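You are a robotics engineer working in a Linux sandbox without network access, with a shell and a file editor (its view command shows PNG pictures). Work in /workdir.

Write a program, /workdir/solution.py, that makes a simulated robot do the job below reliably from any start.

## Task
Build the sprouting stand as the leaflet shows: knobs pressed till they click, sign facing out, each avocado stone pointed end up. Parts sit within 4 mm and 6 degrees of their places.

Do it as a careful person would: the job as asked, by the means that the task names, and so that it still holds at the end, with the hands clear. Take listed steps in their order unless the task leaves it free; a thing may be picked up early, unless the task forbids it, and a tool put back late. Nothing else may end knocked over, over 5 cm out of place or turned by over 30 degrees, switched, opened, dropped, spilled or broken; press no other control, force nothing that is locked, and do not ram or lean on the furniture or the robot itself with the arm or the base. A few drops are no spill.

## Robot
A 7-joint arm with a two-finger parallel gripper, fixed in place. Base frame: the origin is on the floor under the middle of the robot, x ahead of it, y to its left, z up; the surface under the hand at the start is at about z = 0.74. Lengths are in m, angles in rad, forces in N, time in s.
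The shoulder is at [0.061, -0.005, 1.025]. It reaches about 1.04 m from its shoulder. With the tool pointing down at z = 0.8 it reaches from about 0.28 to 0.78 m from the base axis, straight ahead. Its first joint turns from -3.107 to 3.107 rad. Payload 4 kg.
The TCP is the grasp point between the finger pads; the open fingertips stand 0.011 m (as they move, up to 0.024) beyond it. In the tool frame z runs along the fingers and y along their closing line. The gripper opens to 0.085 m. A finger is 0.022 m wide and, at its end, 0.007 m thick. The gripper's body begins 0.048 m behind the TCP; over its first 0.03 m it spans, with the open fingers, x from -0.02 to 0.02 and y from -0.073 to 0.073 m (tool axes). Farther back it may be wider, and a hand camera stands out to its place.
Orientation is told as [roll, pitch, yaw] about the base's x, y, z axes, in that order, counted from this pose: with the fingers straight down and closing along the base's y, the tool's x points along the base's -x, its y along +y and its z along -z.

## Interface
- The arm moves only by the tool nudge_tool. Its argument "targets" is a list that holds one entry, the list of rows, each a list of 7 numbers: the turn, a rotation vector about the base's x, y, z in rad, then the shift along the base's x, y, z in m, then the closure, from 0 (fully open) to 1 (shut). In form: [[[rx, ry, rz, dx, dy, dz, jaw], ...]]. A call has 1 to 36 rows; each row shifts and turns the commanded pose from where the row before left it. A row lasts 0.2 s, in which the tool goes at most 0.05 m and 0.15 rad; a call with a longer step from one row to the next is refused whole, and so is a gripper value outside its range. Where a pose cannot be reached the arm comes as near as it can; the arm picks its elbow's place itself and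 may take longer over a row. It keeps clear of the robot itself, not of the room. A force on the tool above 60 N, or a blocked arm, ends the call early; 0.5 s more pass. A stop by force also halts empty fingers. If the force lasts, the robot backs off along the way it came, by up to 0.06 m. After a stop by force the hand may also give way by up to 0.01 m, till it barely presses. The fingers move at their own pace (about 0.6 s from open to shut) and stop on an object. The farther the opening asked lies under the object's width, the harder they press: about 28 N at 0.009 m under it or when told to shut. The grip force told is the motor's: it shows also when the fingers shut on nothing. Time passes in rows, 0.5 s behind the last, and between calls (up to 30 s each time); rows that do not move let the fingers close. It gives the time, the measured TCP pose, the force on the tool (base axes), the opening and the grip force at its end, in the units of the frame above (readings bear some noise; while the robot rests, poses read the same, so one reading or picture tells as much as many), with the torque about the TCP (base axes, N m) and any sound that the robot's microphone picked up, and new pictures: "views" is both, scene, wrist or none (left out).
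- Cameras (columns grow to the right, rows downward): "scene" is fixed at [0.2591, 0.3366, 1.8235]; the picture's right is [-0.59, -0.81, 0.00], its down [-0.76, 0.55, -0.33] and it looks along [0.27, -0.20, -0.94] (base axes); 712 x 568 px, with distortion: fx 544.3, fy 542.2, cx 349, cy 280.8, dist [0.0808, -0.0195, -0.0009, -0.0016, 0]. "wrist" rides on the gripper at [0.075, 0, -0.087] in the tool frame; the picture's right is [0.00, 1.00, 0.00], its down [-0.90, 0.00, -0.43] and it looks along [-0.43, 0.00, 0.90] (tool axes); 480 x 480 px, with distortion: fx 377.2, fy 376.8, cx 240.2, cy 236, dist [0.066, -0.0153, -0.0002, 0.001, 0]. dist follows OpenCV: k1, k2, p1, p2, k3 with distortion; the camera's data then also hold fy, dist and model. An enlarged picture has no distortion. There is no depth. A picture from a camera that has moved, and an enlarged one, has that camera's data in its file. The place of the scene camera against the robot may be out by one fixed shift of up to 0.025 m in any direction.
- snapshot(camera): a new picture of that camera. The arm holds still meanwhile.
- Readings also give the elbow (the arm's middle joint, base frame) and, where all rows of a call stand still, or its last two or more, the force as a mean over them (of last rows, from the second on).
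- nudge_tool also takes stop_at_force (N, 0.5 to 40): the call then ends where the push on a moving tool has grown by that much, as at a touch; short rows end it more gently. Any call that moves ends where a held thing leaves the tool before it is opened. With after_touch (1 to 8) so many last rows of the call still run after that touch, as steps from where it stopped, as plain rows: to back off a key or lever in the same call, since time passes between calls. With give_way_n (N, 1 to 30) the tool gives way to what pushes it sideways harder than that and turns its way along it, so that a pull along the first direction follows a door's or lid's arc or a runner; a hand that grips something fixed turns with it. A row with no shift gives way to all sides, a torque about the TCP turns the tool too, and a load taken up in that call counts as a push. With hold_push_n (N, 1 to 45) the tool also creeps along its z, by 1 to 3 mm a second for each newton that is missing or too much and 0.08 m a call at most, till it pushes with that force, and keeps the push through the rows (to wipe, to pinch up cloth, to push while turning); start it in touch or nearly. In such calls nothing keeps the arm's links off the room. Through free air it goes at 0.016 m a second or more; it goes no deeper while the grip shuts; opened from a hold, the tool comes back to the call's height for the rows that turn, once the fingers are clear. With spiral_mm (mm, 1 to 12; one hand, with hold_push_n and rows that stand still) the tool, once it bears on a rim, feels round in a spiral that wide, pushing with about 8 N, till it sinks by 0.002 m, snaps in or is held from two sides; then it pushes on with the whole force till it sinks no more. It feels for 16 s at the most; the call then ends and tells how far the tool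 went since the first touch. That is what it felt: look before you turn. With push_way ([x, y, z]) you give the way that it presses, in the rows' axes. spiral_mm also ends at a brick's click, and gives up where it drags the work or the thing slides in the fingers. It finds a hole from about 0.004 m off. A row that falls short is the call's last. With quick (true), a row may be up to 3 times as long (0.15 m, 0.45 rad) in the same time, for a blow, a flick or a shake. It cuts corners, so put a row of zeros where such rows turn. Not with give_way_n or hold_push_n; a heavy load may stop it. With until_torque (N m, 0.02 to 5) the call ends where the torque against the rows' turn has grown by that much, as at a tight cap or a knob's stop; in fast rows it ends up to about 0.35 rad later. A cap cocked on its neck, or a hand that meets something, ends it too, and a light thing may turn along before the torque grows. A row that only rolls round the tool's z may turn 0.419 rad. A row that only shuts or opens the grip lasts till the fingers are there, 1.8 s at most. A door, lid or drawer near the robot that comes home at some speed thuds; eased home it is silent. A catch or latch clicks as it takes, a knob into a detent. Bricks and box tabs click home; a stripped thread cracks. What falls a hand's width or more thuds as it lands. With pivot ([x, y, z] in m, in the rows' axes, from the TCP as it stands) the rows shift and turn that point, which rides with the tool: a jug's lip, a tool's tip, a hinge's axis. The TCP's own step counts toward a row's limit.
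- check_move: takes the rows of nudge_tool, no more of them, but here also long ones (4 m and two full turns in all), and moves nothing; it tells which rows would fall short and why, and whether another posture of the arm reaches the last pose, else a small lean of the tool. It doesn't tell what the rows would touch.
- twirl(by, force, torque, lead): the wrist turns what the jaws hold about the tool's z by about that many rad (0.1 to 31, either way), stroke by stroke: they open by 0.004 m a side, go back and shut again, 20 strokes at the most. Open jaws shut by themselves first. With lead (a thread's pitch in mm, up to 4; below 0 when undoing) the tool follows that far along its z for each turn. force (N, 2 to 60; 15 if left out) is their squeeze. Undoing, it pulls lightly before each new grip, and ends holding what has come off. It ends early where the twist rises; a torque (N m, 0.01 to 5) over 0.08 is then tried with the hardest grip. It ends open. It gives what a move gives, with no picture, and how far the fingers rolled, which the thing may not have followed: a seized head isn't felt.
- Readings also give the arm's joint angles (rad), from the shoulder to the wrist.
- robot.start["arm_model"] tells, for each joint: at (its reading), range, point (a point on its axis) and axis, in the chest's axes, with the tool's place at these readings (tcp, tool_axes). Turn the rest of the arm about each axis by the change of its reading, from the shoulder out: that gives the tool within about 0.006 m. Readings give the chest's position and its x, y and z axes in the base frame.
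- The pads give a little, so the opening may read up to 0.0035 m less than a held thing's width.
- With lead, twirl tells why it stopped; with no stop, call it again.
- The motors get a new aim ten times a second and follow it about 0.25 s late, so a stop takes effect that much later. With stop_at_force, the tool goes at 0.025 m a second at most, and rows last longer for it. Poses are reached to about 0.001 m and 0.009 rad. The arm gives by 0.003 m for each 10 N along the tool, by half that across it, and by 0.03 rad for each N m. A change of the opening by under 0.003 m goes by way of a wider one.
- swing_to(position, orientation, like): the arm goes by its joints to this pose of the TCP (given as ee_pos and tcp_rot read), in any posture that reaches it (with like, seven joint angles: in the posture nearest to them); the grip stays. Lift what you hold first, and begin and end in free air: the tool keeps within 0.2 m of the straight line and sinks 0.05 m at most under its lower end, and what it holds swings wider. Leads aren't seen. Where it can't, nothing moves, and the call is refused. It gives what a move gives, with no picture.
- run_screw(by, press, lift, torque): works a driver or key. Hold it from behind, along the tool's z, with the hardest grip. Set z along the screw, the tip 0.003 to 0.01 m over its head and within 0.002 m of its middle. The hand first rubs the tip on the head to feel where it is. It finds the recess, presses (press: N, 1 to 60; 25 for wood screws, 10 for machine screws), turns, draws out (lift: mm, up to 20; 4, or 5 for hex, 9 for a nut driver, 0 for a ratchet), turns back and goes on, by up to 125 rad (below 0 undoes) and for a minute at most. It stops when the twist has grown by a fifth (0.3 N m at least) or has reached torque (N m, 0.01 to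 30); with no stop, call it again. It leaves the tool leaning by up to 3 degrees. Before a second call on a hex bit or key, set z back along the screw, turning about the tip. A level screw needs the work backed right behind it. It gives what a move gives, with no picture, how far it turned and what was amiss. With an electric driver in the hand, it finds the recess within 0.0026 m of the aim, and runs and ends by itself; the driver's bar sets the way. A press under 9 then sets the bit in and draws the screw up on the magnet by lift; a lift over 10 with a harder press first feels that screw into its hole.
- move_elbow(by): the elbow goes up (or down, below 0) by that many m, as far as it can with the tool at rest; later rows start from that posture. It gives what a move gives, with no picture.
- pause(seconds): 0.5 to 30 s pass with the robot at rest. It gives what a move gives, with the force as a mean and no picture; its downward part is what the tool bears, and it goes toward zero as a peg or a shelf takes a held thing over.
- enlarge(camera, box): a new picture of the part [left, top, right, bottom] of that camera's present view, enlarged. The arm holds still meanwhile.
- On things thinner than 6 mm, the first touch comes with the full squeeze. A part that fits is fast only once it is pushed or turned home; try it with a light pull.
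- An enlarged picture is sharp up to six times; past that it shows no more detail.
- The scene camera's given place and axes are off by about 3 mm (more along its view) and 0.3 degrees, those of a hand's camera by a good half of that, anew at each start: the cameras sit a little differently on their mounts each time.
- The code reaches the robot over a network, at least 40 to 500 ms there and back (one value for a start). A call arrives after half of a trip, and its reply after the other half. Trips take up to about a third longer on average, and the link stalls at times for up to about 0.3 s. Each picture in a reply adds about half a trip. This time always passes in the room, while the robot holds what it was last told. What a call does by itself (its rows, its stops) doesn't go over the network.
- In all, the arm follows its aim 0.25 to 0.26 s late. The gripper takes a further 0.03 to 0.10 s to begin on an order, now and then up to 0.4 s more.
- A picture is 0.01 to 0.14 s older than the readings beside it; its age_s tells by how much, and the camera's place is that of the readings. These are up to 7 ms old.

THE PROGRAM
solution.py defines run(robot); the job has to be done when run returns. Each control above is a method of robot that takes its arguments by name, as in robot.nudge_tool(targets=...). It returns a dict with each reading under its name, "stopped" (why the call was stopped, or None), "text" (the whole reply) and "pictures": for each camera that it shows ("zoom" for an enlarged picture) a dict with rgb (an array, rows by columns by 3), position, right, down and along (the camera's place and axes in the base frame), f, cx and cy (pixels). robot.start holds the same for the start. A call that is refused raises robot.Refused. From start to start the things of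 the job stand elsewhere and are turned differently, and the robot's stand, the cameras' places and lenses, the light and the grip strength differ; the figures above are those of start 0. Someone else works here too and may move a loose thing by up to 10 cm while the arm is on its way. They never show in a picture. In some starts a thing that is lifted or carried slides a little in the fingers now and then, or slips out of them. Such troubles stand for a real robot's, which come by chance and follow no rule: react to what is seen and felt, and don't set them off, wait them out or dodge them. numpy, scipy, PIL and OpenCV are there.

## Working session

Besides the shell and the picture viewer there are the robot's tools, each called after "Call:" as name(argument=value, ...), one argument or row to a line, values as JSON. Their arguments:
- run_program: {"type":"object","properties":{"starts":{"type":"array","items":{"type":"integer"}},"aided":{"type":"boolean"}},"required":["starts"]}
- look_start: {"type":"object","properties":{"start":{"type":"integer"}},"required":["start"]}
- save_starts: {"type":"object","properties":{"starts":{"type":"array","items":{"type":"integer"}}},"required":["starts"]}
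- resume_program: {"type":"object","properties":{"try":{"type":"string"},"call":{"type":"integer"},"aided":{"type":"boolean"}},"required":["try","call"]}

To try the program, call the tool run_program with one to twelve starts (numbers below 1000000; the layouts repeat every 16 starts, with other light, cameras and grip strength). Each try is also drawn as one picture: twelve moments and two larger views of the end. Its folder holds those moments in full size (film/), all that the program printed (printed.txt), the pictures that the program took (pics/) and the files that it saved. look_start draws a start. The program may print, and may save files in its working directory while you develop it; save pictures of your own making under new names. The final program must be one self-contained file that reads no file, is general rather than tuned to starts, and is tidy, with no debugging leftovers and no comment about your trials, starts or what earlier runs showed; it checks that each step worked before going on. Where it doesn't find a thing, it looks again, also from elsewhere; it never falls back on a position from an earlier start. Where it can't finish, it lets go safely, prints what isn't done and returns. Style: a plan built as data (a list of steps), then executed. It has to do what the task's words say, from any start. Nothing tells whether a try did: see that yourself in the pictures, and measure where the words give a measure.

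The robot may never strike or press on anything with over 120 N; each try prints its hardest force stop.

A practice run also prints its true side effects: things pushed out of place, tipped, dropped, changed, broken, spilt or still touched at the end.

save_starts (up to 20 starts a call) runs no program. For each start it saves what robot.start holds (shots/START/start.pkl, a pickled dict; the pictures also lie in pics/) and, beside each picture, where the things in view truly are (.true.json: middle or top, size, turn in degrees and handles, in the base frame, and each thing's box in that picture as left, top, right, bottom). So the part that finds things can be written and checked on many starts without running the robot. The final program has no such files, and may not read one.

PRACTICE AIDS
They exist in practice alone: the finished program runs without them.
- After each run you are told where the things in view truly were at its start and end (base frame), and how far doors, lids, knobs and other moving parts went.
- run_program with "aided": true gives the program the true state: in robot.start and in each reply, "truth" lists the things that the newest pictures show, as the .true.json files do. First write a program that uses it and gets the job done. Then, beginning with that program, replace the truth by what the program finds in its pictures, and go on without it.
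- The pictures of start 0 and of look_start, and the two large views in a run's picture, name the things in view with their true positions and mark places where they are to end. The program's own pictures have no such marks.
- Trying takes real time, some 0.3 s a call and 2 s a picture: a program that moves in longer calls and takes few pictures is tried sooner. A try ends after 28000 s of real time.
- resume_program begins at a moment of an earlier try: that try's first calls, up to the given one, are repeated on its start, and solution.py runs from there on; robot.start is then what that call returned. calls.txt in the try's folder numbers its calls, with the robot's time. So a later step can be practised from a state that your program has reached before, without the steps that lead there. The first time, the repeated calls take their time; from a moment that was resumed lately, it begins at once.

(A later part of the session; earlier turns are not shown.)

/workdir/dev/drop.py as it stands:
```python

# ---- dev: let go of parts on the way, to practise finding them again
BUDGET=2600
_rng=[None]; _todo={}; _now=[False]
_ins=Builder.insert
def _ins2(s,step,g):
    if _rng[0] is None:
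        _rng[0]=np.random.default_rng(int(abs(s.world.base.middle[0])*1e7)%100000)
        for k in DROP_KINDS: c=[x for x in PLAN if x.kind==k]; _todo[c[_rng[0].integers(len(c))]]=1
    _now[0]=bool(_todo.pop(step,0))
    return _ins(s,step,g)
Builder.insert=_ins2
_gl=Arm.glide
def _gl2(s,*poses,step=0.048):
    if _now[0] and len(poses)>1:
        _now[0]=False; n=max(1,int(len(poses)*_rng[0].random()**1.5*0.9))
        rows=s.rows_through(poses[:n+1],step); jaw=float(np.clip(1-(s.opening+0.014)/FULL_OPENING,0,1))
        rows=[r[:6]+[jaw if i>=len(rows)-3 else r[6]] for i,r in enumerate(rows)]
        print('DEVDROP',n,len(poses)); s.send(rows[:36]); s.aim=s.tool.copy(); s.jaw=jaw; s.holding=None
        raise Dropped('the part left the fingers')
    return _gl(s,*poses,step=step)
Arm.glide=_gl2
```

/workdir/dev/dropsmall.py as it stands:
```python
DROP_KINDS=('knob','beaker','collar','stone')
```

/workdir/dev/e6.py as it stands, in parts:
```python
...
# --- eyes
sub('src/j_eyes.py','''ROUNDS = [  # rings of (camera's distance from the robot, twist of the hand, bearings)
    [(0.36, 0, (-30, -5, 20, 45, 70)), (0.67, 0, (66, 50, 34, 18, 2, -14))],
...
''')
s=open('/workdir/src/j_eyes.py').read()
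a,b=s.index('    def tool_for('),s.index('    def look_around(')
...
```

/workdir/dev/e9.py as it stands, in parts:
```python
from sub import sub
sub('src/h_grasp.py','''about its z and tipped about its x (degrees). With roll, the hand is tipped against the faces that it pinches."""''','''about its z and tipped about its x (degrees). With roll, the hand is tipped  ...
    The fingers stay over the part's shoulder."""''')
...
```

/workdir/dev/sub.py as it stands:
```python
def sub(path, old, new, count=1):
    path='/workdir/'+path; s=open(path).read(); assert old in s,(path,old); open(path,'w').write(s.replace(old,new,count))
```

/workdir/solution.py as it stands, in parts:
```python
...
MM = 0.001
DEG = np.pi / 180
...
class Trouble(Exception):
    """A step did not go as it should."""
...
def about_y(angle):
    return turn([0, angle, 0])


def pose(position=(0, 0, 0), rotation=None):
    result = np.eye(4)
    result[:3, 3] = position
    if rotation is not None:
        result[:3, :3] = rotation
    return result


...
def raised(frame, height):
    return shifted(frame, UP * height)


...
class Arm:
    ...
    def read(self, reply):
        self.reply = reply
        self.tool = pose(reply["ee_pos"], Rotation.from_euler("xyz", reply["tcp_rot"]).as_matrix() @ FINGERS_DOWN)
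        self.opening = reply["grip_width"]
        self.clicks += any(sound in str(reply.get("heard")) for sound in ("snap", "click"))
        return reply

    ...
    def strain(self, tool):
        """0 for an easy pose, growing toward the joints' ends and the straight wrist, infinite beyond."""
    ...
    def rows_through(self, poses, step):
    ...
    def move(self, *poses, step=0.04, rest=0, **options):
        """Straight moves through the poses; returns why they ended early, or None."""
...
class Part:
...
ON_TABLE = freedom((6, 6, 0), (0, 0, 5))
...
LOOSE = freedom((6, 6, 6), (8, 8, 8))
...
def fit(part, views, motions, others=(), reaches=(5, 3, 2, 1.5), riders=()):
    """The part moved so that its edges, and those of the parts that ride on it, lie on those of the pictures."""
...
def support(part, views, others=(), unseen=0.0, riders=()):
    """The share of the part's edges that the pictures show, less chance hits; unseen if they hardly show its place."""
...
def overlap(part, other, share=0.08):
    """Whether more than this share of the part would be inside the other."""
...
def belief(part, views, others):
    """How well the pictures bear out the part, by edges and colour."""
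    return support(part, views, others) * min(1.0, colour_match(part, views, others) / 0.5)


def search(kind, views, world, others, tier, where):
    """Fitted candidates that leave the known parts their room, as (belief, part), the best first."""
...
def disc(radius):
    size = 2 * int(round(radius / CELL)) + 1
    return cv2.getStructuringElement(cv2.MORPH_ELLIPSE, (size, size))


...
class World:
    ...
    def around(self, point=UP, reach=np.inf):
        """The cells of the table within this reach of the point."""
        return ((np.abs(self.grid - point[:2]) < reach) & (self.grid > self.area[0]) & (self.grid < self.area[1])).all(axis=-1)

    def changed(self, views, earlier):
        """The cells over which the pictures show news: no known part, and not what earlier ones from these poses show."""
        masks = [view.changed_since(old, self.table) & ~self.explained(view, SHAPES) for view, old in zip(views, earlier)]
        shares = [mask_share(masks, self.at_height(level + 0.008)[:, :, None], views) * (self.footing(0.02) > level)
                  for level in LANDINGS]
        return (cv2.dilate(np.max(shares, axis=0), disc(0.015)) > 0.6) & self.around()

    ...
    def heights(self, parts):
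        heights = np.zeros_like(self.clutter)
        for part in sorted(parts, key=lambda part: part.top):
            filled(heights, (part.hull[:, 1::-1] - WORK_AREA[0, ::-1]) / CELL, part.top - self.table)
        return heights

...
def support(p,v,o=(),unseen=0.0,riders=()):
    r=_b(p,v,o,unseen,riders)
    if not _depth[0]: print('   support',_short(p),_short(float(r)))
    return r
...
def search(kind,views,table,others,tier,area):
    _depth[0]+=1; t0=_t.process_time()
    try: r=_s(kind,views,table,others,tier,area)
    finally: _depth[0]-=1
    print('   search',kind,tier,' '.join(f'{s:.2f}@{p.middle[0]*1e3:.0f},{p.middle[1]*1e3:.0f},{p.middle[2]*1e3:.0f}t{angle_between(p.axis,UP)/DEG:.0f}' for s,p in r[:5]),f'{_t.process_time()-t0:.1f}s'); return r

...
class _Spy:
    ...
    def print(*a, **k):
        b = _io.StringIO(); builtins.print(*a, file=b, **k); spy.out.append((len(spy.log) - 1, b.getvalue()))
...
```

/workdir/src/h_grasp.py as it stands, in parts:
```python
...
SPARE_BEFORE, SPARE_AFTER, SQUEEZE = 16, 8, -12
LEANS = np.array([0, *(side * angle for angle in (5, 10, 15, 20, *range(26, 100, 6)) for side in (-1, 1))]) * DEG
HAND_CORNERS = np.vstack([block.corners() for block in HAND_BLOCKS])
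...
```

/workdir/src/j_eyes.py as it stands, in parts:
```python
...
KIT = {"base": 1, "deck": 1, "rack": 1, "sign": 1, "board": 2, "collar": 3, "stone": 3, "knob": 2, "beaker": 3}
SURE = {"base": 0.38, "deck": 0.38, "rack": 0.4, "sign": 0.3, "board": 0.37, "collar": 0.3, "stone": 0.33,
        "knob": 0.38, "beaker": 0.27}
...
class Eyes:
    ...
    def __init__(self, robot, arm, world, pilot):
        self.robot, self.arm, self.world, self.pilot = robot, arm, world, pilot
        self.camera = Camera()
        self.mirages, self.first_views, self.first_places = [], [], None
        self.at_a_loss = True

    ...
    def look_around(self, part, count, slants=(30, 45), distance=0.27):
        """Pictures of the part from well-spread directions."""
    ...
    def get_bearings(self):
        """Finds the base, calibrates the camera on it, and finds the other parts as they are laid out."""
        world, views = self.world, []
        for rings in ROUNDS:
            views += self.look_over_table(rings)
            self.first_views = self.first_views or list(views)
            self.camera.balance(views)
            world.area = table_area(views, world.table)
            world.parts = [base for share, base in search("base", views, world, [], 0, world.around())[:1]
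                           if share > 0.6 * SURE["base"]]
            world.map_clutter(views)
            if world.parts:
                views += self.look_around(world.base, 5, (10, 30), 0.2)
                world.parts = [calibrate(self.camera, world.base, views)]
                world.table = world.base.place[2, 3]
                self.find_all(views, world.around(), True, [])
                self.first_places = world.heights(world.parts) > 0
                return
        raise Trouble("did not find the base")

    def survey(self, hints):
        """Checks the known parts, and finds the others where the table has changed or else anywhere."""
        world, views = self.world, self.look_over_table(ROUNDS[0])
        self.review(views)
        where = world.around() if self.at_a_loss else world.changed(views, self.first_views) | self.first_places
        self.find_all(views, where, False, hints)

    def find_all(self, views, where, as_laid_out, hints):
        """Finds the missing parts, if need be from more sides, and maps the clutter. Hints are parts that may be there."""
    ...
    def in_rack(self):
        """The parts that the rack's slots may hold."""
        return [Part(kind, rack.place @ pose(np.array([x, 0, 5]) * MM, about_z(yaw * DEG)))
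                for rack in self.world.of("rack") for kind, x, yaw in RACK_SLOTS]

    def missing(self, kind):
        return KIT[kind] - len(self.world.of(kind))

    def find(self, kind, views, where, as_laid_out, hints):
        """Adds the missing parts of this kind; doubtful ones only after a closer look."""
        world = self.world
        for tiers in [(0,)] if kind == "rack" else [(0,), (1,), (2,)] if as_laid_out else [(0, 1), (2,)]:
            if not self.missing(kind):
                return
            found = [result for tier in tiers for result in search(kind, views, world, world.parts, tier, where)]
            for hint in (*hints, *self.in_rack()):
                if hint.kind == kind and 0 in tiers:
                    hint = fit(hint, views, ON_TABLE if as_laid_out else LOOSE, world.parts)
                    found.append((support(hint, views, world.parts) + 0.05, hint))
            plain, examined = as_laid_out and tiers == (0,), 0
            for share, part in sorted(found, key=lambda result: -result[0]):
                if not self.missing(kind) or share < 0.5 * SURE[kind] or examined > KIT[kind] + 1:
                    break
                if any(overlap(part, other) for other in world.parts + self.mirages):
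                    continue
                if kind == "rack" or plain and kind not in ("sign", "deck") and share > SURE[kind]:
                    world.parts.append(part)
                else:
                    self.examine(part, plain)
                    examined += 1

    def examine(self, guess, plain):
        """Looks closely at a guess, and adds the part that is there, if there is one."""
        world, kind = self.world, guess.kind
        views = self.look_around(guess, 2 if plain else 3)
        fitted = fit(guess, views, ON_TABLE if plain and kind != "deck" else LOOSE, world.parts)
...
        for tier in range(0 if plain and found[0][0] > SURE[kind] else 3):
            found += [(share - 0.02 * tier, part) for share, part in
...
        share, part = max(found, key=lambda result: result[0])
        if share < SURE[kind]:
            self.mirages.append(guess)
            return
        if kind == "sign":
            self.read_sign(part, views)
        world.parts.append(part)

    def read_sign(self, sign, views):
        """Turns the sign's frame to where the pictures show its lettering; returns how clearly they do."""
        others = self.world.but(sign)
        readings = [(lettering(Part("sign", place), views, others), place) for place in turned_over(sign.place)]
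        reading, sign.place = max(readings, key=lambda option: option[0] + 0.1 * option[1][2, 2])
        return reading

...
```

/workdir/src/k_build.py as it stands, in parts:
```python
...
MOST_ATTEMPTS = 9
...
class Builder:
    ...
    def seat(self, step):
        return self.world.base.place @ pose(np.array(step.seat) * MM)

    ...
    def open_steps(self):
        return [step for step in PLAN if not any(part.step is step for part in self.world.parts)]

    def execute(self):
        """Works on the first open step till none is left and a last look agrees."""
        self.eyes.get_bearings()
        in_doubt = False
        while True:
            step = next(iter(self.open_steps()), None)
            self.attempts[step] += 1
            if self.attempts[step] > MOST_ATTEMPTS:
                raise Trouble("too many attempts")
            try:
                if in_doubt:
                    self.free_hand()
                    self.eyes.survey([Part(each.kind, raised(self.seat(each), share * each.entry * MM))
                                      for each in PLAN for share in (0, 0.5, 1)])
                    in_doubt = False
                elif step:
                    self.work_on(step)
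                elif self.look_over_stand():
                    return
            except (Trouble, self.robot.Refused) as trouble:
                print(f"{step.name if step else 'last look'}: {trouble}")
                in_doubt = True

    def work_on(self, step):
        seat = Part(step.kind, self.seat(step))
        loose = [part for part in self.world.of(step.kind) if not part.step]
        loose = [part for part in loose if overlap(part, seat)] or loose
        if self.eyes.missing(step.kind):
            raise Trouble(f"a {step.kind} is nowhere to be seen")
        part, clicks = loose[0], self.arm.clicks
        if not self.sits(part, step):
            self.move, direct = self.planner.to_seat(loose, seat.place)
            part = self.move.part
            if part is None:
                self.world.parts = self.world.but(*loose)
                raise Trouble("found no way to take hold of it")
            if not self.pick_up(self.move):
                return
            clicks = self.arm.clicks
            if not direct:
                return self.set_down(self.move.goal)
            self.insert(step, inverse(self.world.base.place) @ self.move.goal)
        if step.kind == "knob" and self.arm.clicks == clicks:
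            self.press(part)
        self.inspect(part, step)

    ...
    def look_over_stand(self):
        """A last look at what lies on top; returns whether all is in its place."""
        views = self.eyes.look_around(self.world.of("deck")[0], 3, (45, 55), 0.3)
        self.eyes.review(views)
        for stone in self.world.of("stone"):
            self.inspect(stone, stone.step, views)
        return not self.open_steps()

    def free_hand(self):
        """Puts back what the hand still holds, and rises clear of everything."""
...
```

View /workdir/dev/o.png

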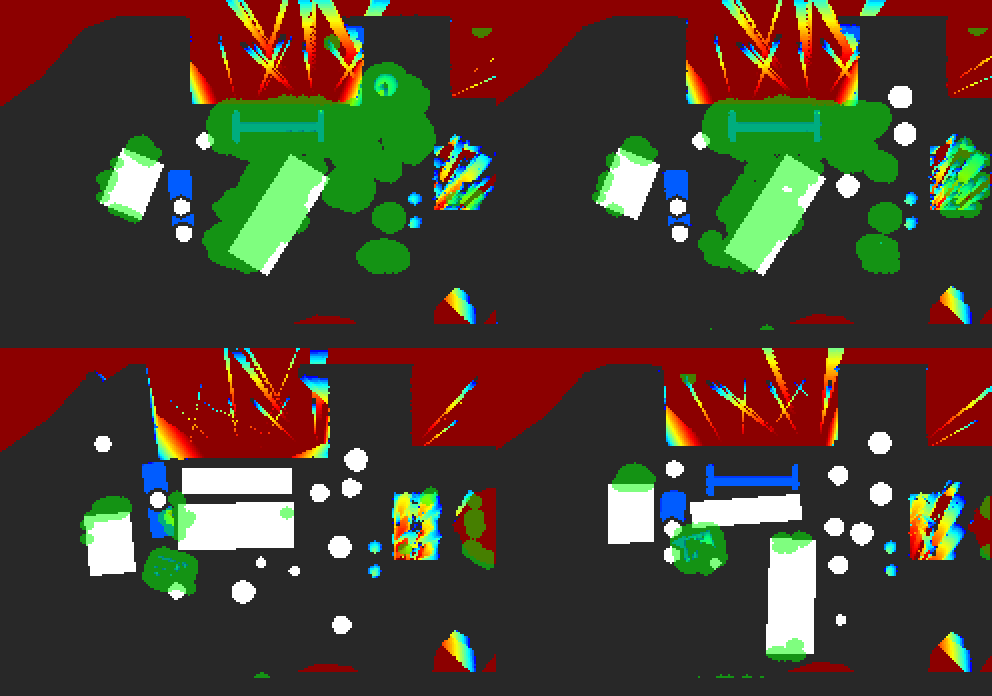

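```bash
cd /workdir/dev; export OMP_NUM_THREADS=1 OPENBLAS_NUM_THREADS=1; cat > e10.py <<'E'
from sub import sub
sub('src/h_grasp.py','*range(26, 100, 6))','*range(26, 180, 6))')
s=open('/workdir/src/j_eyes.py').read()
a,b=s.index('    def find(self'),s.index('    def read_sign(')
s=s[:a]+'''    def find(self, kind, views, where, as_laid_out, hints):
        """Adds the missing parts of this kind; doubtful ones only after a closer look."""
        world, found = self.world, []
        for hint in (*hints, *self.in_rack()) if self.missing(kind) else ():
            if hint.kind == kind:
                hint = fit(hint, views, ON_TABLE if as_laid_out else LOOSE, world.parts)
                found.append((support(hint, views, world.parts) + 0.03, hint))
        for tier in range(1 if kind == "rack" else 3):
            if not self.missing(kind):
                return
            found += search(kind, views, world, world.parts, tier, where)
            plain, looks = as_laid_out and tier == 0, KIT[kind] + 2
            for share, part in sorted(found, key=lambda result: -result[0]):
                if not (self.missing(kind) and looks) or share < (0.5 if plain or tier == 2 else 1.1) * SURE[kind]:
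                    break
                if any(overlap(part, other) for other in world.parts + [m for s, m in self.mirages if share < s + 0.08]):
                    continue
                if kind == "rack" or plain and kind not in ("sign", "deck") and share > SURE[kind]:
                    world.parts.append(part)
                elif not self.examine(part, plain):
                    self.mirages.append((share, part))
                    looks -= 1

    def examine(self, guess, plain):
        """Looks closely at a guess and adds the part that is there; returns whether there is one."""
        world, kind = self.world, guess.kind
        views = self.look_around(guess, 2 if plain else 3)
        fitted = fit(guess, views, ON_TABLE if plain and kind != "deck" else LOOSE, world.parts)
        found = [(max(belief(fitted, views, world.parts), support(fitted, views, world.parts) - 0.04), fitted)]
        for tier in range(0 if plain and found[0][0] > SURE[kind] else 3):
            found += [(share - 0.02 * tier, part) for share, part in
                      search(kind, views, world, world.parts, tier, world.around(guess.middle, 0.035))]
        share, part = max(found, key=lambda result: result[0])
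        if share > SURE[kind]:
            world.parts.append(part)
            if kind == "sign":
                self.read_sign(part, views)
        return share > SURE[kind]

'''+s[b:]
open('/workdir/src/j_eyes.py','w').write(s)
sub('src/j_eyes.py','''        self.mirages, self.first_views, self.first_places = [], [], None
''','''        self.first_views, self.first_places, self.open_ground = [], None, None
        self.mirages = []
''')
sub('src/j_eyes.py','''                self.first_places = world.heights(world.parts) > 0
''','''                self.first_places = world.heights(world.parts) > 0
                self.open_ground = cv2.erode(world.clutter, disc(0.01)) < 0.03
''')
sub('src/j_eyes.py','''        where = world.around() if self.at_a_loss else world.changed(views, self.first_views) | self.first_places
        self.find_all(views, where, False, hints)''','''        likely = world.changed(views, self.first_views) & self.open_ground | self.first_places
        self.find_all(views, world.around() if self.at_a_loss else likely, False, hints)''')
s=open('/workdir/src/k_build.py').read()
a,b=s.index('    def execute('),s.index('    def work_on(')
s=s[:a]+'''    def execute(self):
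        """Works on the first open step till none is left and a last look agrees."""
        self.eyes.get_bearings()
        in_doubt = False
        while True:
            step = next(iter(self.open_steps()), None)
            self.attempts[step] += 2 if self.eyes.at_a_loss else 1
            if self.attempts[step] > MOST_ATTEMPTS:
                raise Trouble("too many attempts")
            try:
                if in_doubt:
                    self.take_stock()
                    step, in_doubt = next(iter(self.open_steps()), None), False
                if step:
                    self.work_on(step)
                elif self.look_over_stand():
                    return
            except (Trouble, self.robot.Refused) as trouble:
                print(f"{step.name if step else 'last look'}: {trouble}")
                in_doubt = True

    def take_stock(self):
        """Frees the hand and finds all parts anew; a lost one may be in a seat, or part of the way in."""
        self.free_hand()
        self.eyes.survey([Part(step.kind, raised(self.seat(step), share * step.entry * MM))
                          for step in PLAN for share in (0, 0.5, 1)])

'''+s[b:]
open('/workdir/src/k_build.py','w').write(s)
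sub('dev/drop.py','''        rows=s.rows_through(poses[:n+1],step);''','''        poses=list(poses[:n+1])
        if _rng[0].random()<globals().get('TILT',0):
            last=raised(poses[-1],0.025); tilt=[last@pose(rotation=about_y(a*DEG)) for a in (_rng[0].uniform(-50,-25),-25,25)]
            tilt=[t for t in tilt if np.isfinite(s.strain(t))]
            if tilt: s.move(*poses,last,tilt[0],step=step); poses=[tilt[0],tilt[0],tilt[0]]
        rows=s.rows_through(poses,step);''')
E
python e10.py; echo "TILT=0.8" >> dropsmall.py; ./mk.sh dev/drop.py dev/dropsmall.py; grep -n "def examine" -A3 ../solution.py | head; python t11.py 2>&1 | tail -14 | cut -c1-200
```

```text
1898 solution.py
1435:    def examine(self, guess, plain):
1436-        """Looks closely at a guess and adds the part that is there; returns whether there is one."""
1437-        world, kind = self.world, guess.kind
1438-        views = self.look_around(guess, 2 if plain else 3)
16  boa:0.4/-10w56 boa:0.8/20w56 sig:0.2/-0w80 dec:1.6/-0r8x0 kno:0.5/-0 kno:0.9/15 bea:0.0/-0 bea:0.0/-0 bea:0.2/5 col:0.0/-0 col:0.1/5 col:0.2/-5 sto:1.5/-0 sto:1.6/-0 sto:2.3/15 21s
17  boa:0.7/10w56 boa:0.6/-0w10 sig:0.0/-0w80 dec:0.7/-0r0x0 kno:0.5/-0 kno:0.6/5 bea:0.0/-0 bea:0.0/-0 bea:0.1/-0 col:0.0/-0 col:0.1/5 col:1.2/-26 sto:1.5/-0 sto:2.4/-15 sto:3.2/-0 37s
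18  boa:1.5/-10w10 boa:0.8/-10w10 sig:1.0/-10w4 dec:0.7/-0r8x0 kno:0.5/-0 kno:0.5/-0 bea:0.0/-0 bea:0.1/-0 bea:0.9/20 col:0.0/-0 col:0.0/-0 col:0.1/-0 sto:1.5/-0 sto:1.8/-0 sto:3.0/-32 26s
19  boa:0.4/10w56 boa:0.7/20w56 sig:0.0/-0w80 dec:1.9/5r-8x-36 kno:0.6/5 kno:0.9/15 bea:0.0/-0 bea:0.2/-5 bea:0.8/-20 col:0.0/-0 col:0.3/5 col:0.4/10 sto:1.5/-0 sto:1.9/-5 sto:2.7/-26 23s
20  boa:0.3/-10w56 boa:0.6/-15w56 sig:0.1/-0w80 dec:2.7/-0r-8x0 kno:0.5/-0 kno:0.9/15 bea:0.0/-0 bea:0.0/-0 bea:0.4/10 col:0.0/-0 col:0.0/-0 col:1.3/-32 sto:1.5/-0 sto:1.8/-5 sto:2.8/-0 22s
21  boa:1.0/26w56 boa:0.9/-15w10 sig:0.6/15w80 dec:2.7/5r-8x0 kno:0.6/5 kno:0.7/5 bea:0.0/-0 bea:0.0/-0 bea:0.1/-0 col:0.0/-0 col:0.0/-0 col:0.0/-0 sto:1.7/-0 sto:2.0/-0 sto:2.4/-20 22s
22  boa:0.2/5w56 boa:0.1/-5w56 sig:0.1/-0w80 dec:1.3/-0r-8x0 kno:0.5/-0 kno:0.6/-0 bea:0.0/-0 bea:0.3/10 bea:0.6/15 col:0.0/-0 col:0.0/-0 col:0.2/5 sto:1.5/-0 sto:1.6/-0 sto:2.2/-10 19s
23  boa:0.4/-15w56 boa:0.8/20w56 sig:0.2/-5w80 dec:3.7/5r-8x0 kno:0.6/5 kno:0.8/5 bea:0.0/-0 bea:0.0/-0 bea:0.8/-20 col:0.0/-0 col:0.0/-0 col:0.1/5 sto:1.6/-0 sto:1.8/-0 sto:3.0/-32 41s
24  boa:0.4/-15w56 boa:0.9/-26w56 sig:0.1/-5w80 dec:5.3/-0r16x72 kno:0.5/-0 kno:1.1/-0 bea:0.0/-0 bea:0.0/-0 bea:0.0/-0 col:0.1/-0 col:0.1/5 col:0.1/5 sto:1.5/-0 sto:1.8/-0 sto:2.7/-26 30s
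25  boa:0.3/-10w56 boa:0.9/20w56 sig:0.1/-0w80 dec:1.5/-0r0x-36 kno:0.5/-0 kno:1.8/5 bea:0.1/-0 bea:0.2/5 bea:0.3/5 col:0.0/-0 col:0.1/-0 col:1.2/-26 sto:1.5/-0 sto:1.6/-0 sto:2.4/-20 19s
26  boa:0.3/10w56 boa:0.5/-15w56 sig:0.0/-0w80 dec:0.1/-0r0x0 kno:0.5/-0 kno:0.7/5 bea:0.0/-0 bea:0.0/-0 bea:0.4/10 col:0.0/-0 col:0.1/5 col:0.8/-20 sto:1.5/-0 sto:1.8/-0 sto:2.7/-26 17s
27  boa:0.2/-5w56 boa:0.6/-15w56 sig:0.0/-0w80 dec:1.2/5r8x0 kno:0.6/5 kno:0.7/5 bea:0.0/-0 bea:0.0/-0 bea:1.1/-26 col:0.0/-0 col:0.1/-0 col:0.1/-0 sto:1.5/-0 sto:2.7/-26 sto:4.6/-0 30s
```

```bash
cd /workdir && ls && wc -l src/*.py solution.py && cat dev/mk.sh && cat dev/drop.py dev/dropsmall.py && ls runs
```

```text
__pycache__
dev
pics
runs
shots
solution.py
src
src_015
start0
tools_dump.py
   104 src/a_base.py
   169 src/b_arm.py
   153 src/c_shapes.py
   134 src/d_view.py
   163 src/e_fit.py
   154 src/f_find.py
   157 src/g_world.py
   185 src/h_grasp.py
    40 src/i_pilot.py
   255 src/j_eyes.py
   263 src/k_build.py
  1898 solution.py
  3675 total
#!/bin/bash
cd /workdir
if [ "$1" = final ]; then cat src/*.py > solution.py; else cat src/*.py dev/trace.py "$@" dev/spy.py > solution.py; fi
python -m py_compile solution.py && wc -l solution.py

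# ---- dev: let go of parts on the way, to practise finding them again
BUDGET=2600
_rng=[None]; _todo={}; _now=[False]
_ins=Builder.insert
def _ins2(s,step,g):
    if _rng[0] is None:
        _rng[0]=np.random.default_rng(int(abs(s.world.base.middle[0])*1e7)%100000)
        for k in DROP_KINDS: c=[x for x in PLAN if x.kind==k]; _todo[c[_rng[0].integers(len(c))]]=1
    _now[0]=bool(_todo.pop(step,0))
    return _ins(s,step,g)
Builder.insert=_ins2
_gl=Arm.glide
def _gl2(s,*poses,step=0.048):
    if _now[0] and len(poses)>1:
        _now[0]=False; n=max(1,int(len(poses)*_rng[0].random()**1.5*0.9))
        poses=list(poses[:n+1])
        if _rng[0].random()<globals().get('TILT',0):
            last=raised(poses[-1],0.025); tilt=[last@pose(rotation=about_y(a*DEG)) for a in (_rng[0].uniform(-50,-25),-25,25)]
            tilt=[t for t in tilt if np.isfinite(s.strain(t))]
            if tilt: s.move(*poses,last,tilt[0],step=step); poses=[tilt[0],tilt[0],tilt[0]]
        rows=s.rows_through(poses,step); jaw=float(np.clip(1-(s.opening+0.014)/FULL_OPENING,0,1))
        rows=[r[:6]+[jaw if i>=len(rows)-3 else r[6]] for i,r in enumerate(rows)]
        print('DEVDROP',n,len(poses)); s.send(rows[:36]); s.aim=s.tool.copy(); s.jaw=jaw; s.holding=None
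        raise Dropped('the part left the fingers')
    return _gl(s,*poses,step=step)
Arm.glide=_gl2
DROP_KINDS=('knob','beaker','collar','stone')
TILT=0.8
002_start0
003_start14
004_start14
005_start14
006_start13
007_start14
008_start14
009_start14
009_start15
009_start2
009_start30
010_start16
010_start17
010_start18
010_start19
010_start20
010_start21
010_start22
010_start23
010_start24
010_start25
010_start26
010_start27
011_start19
012_start28
013_start28
014_start28
014_start29
014_start31
014_start32
015_start33
015_start34
015_start35
015_start36
015_start37
015_start38
015_start39
015_start40
015_start41
015_start42
015_start43
015_start44
016_start0
017_start45
017_start46
017_start47
017_start48
```

Call:
run_program(
  starts=[49,50,51,52],
  aided=true,
)

```text
start 49: the program ran to its end; ended at 1407 s after 570 calls; force stops 0; side effects: none; picture: runs/018_start49/film.png
truly, at the start (base frame, m): slotted oak base middle [0.467, 0.156, 0.755], turned -167.0 degrees; end board middle [0.608, 0.428, 0.79], turned -2.0 degrees; end board middle [0.658, 0.426, 0.79], turned -2.0 degrees; chalk sign middle [0.556, 0.429, 0.774], turned -92.0 degrees; holed deck middle [0.735, 0.128, 0.758], turned -89.0 degrees; clear beaker middle [0.384, -0.034, 0.786], turned 111.0 degrees; sprouting collar middle [0.592, -0.139, 0.75], turned -88.0 degrees; avocado stone middle [0.47, 0.306, 0.763], turned -53.0 degrees; clear beaker middle [0.599, -0.031, 0.786], turned -57.0 degrees; sprouting collar middle [0.741, -0.199, 0.75], turned -167.0 degrees; avocado stone middle [0.629, 0.321, 0.767], turned -86.0 degrees; clear beaker middle [0.702, -0.084, 0.786], turned 14.0 degrees; sprouting collar middle [0.884, -0.178, 0.75], turned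 -32.0 degrees; avocado stone middle [0.747, 0.392, 0.763], turned -84.0 degrees; wooden knob middle [0.508, -0.017, 0.75], turned 116.0 degrees; wooden knob middle [0.451, 0.013, 0.75], turned -98.0 degrees
truly, at the end (base frame, m): slotted oak base middle [0.467, 0.156, 0.755], turned -167.0 degrees; end board middle [0.585, 0.175, 0.797], turned 13.0 degrees; end board middle [0.352, 0.121, 0.797], turned -167.0 degrees; chalk sign middle [0.458, 0.195, 0.781], turned -167.0 degrees; holed deck middle [0.468, 0.148, 0.826], turned 13.0 degrees; clear beaker middle [0.384, -0.034, 0.786], turned 111.0 degrees; sprouting collar middle [0.592, -0.139, 0.75], turned -88.0 degrees; avocado stone middle [0.47, 0.306, 0.763], turned -53.0 degrees; clear beaker middle [0.599, -0.031, 0.786], turned -57.0 degrees; sprouting collar middle [0.741, -0.199, 0.75], turned -167.0 degrees; avocado stone middle [0.629, 0.321, 0.767], turned -86.0 degrees; clear beaker middle [0.702, -0.084, 0.786], turned 14.0 degrees; sprouting collar middle [0.884, -0.178, 0.75], turned -32.0 degrees; avocado stone middle [0.747, 0.392, 0.763], turned -84.0 degrees; wooden knob middle [0.585, 0.175, 0.841], turned -144.0 degrees; wooden knob middle [0.396, 0.128, 0.781], turned -57.0 degrees
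Not done: right knob, middle beaker, left beaker, right beaker, middle collar, left collar, right collar, middle stone, left stone, right stone

start 50: the program ran to its end; ended at 1068 s after 392 calls; force stops 0; side effects: none; picture: runs/018_start50/film.png
truly, at the start (base frame, m): slotted oak base middle [0.553, 0.291, 0.755], turned -92.0 degrees; end board middle [0.459, 0.61, 0.79], turned -33.0 degrees; end board middle [0.501, 0.583, 0.79], turned -33.0 degrees; chalk sign middle [0.416, 0.639, 0.774], turned -123.0 degrees; holed deck middle [0.677, 0.287, 0.758], turned -95.0 degrees; clear beaker middle [0.329, 0.155, 0.786], turned 172.0 degrees; sprouting collar middle [0.405, 0.273, 0.75], turned -6.0 degrees; avocado stone middle [0.394, 0.46, 0.763], turned 6.0 degrees; clear beaker middle [0.708, 0.081, 0.786], turned -72.0 degrees; sprouting collar middle [0.604, 0.066, 0.75], turned -13.0 degrees; avocado stone middle [0.57, 0.48, 0.767], turned -90.0 degrees; clear beaker middle [0.437, 0.068, 0.786], turned 130.0 degrees; sprouting collar middle [0.598, -0.029, 0.75], turned 75.0 degrees; avocado stone middle [0.699, 0.597, 0.763], turned -2.0 degrees; wooden knob middle [0.42, 0.394, 0.75], turned -136.0 degrees; wooden knob middle [0.513, 0.07, 0.75], turned -174.0 degrees
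truly, at the end (base frame, m): slotted oak base middle [0.553, 0.291, 0.755], turned -92.0 degrees; end board middle [0.566, 0.411, 0.797], turned -92.0 degrees; end board middle [0.558, 0.171, 0.797], turned -92.0 degrees; chalk sign middle [0.511, 0.294, 0.781], turned -92.0 degrees; holed deck middle [0.562, 0.291, 0.826], turned -92.0 degrees; clear beaker middle [0.562, 0.291, 0.816], turned 108.0 degrees; sprouting collar middle [0.405, 0.273, 0.75], turned -6.0 degrees; avocado stone middle [0.394, 0.46, 0.763], turned 6.0 degrees; clear beaker middle [0.565, 0.362, 0.816], turned 2.0 degrees; sprouting collar middle [0.604, 0.066, 0.75], turned -13.0 degrees; avocado stone middle [0.57, 0.48, 0.767], turned -90.0 degrees; clear beaker middle [0.353, 0.13, 0.762], turned -29.0 degrees; sprouting collar middle [0.598, -0.029, 0.75], turned 75.0 degrees; avocado stone middle [0.699, 0.597, 0.763], turned -2.0 degrees; wooden knob middle [0.558, 0.171, 0.841], turned 127.0 degrees; wooden knob middle [0.566, 0.411, 0.841], turned 20.0 degrees
Not done: right beaker, middle collar, left collar, right collar, middle stone, left stone, right stone

start 51: the program ran to its end; ended at 3825 s after 1214 calls; force stops 0; side effects: sprout collar2 on the floor; picture: runs/018_start51/film.png
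truly, at the start (base frame, m): slotted oak base middle [0.49, 0.185, 0.755], turned -135.0 degrees; end board middle [0.561, 0.52, 0.79], turned 1.0 degrees; end board middle [0.611, 0.521, 0.79], turned 1.0 degrees; chalk sign middle [0.509, 0.519, 0.774], turned -89.0 degrees; holed deck middle [0.701, 0.109, 0.758], turned -96.0 degrees; clear beaker middle [0.62, -0.098, 0.786], turned 153.0 degrees; sprouting collar middle [0.539, -0.064, 0.75], turned 157.0 degrees; avocado stone middle [0.33, 0.368, 0.763], turned 8.0 degrees; clear beaker middle [0.808, -0.187, 0.786], turned -37.0 degrees; sprouting collar middle [0.337, -0.023, 0.75], turned -2.0 degrees; avocado stone middle [0.639, 0.403, 0.767], turned -77.0 degrees; clear beaker middle [0.768, -0.069, 0.786], turned 87.0 degrees; sprouting collar middle [0.685, -0.172, 0.75], turned -88.0 degrees; avocado stone middle [0.693, 0.542, 0.763], turned -44.0 degrees; wooden knob middle [0.3, 0.095, 0.75], turned 98.0 degrees; wooden knob middle [0.431, -0.003, 0.75], turned 55.0 degrees
truly, at the end (base frame, m): slotted oak base middle [0.49, 0.185, 0.755], turned -135.0 degrees; chalk sign middle [0.461, 0.214, 0.781], turned -135.0 degrees; holed deck middle [0.494, 0.18, 0.826], turned 45.0 degrees; sprouting collar middle [0.494, 0.179, 0.864], turned -37.0 degrees; avocado stone middle [0.33, 0.368, 0.763], turned 8.0 degrees; clear beaker middle [0.545, 0.232, 0.816], turned 97.0 degrees; sprouting collar middle [0.546, 0.232, 0.864], turned 43.0 degrees; avocado stone middle [0.639, 0.403, 0.767], turned -77.0 degrees; avocado stone middle [0.693, 0.542, 0.763], turned -44.0 degrees; wooden knob middle [0.58, 0.265, 0.841], turned -156.0 degrees; freezer stick middle [0.512, -0.241, 0.796],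 turned -90.0 degrees; freezer stick middle [0.57, -0.241, 0.796], turned -90.0 degrees; thumb nut middle [0.52, -0.17, 0.748], turned -90.0 degrees; freezer stick middle [0.628, -0.241, 0.796], turned -90.0 degrees; thumb nut middle [0.46, -0.17, 0.748], turned -90.0 degrees; freezer stick middle [0.512, -0.299, 0.796], turned -90.0 degrees
).get('BUDGET', 1500): raise RuntimeError('dev budget used up')
                                                             ^^^^^^^^^^^^^^^^^^^^^^^^^^^^^^^^^^^^^^^^
RuntimeError: dev budget used up

start 52: the program ran to its end; ended at 1238 s after 602 calls; force stops 0; side effects: none; picture: runs/018_start52/film.png
truly, at the start (base frame, m): slotted oak base middle [0.415, 0.165, 0.755], turned -60.0 degrees; end board middle [0.558, 0.523, 0.79], turned 14.0 degrees; end board middle [0.607, 0.535, 0.79], turned 14.0 degrees; chalk sign middle [0.508, 0.51, 0.774], turned -76.0 degrees; holed deck middle [0.685, 0.175, 0.758], turned -90.0 degrees; clear beaker middle [0.533, -0.096, 0.786], turned 142.0 degrees; sprouting collar middle [0.9, -0.074, 0.75], turned 103.0 degrees; avocado stone middle [0.467, 0.38, 0.767], turned -93.0 degrees; clear beaker middle [0.619, -0.016, 0.786], turned -55.0 degrees; sprouting collar middle [0.715, -0.044, 0.75], turned 94.0 degrees; avocado stone middle [0.533, 0.376, 0.767], turned -93.0 degrees; clear beaker middle [0.74, -0.214, 0.786], turned 87.0 degrees; sprouting collar middle [0.578, 0.117, 0.75], turned 93.0 degrees; avocado stone middle [0.669, 0.387, 0.763], turned 46.0 degrees; wooden knob middle [0.319, -0.068, 0.75], turned -135.0 degrees; wooden knob middle [0.535, -0.017, 0.75], turned 5.0 degrees
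truly, at the end (base frame, m): slotted oak base middle [0.415, 0.165, 0.755], turned -60.0 degrees; end board middle [0.362, 0.273, 0.797], turned 120.0 degrees; end board middle [0.481, 0.065, 0.797], turned -60.0 degrees; chalk sign middle [0.379, 0.145, 0.781], turned -61.0 degrees; holed deck middle [0.421, 0.168, 0.826], turned 120.0 degrees; sprouting collar middle [0.9, -0.074, 0.75], turned 103.0 degrees; avocado stone middle [0.467, 0.38, 0.767], turned -93.0 degrees; clear beaker middle [0.619, -0.016, 0.786], turned -55.0 degrees; sprouting collar middle [0.715, -0.044, 0.75], turned 94.0 degrees; avocado stone middle [0.533, 0.376, 0.767], turned -93.0 degrees; clear beaker middle [0.74, -0.214, 0.786], turned 87.0 degrees; sprouting collar middle [0.578, 0.117, 0.75], turned 93.0 degrees; avocado stone middle [0.669, 0.387, 0.763], turned 46.0 degrees; wooden knob middle [0.545, 0.243, 0.751], turned -166.0 degrees; wooden knob middle [0.362, 0.273, 0.841], turned 110.0 degrees; stone rack middle [0.533, 0.376, 0.746], turned -93.0 degrees
Not done: right knob, middle beaker, left beaker, right beaker, middle collar, left collar, right collar, middle stone, left stone, right stone
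```

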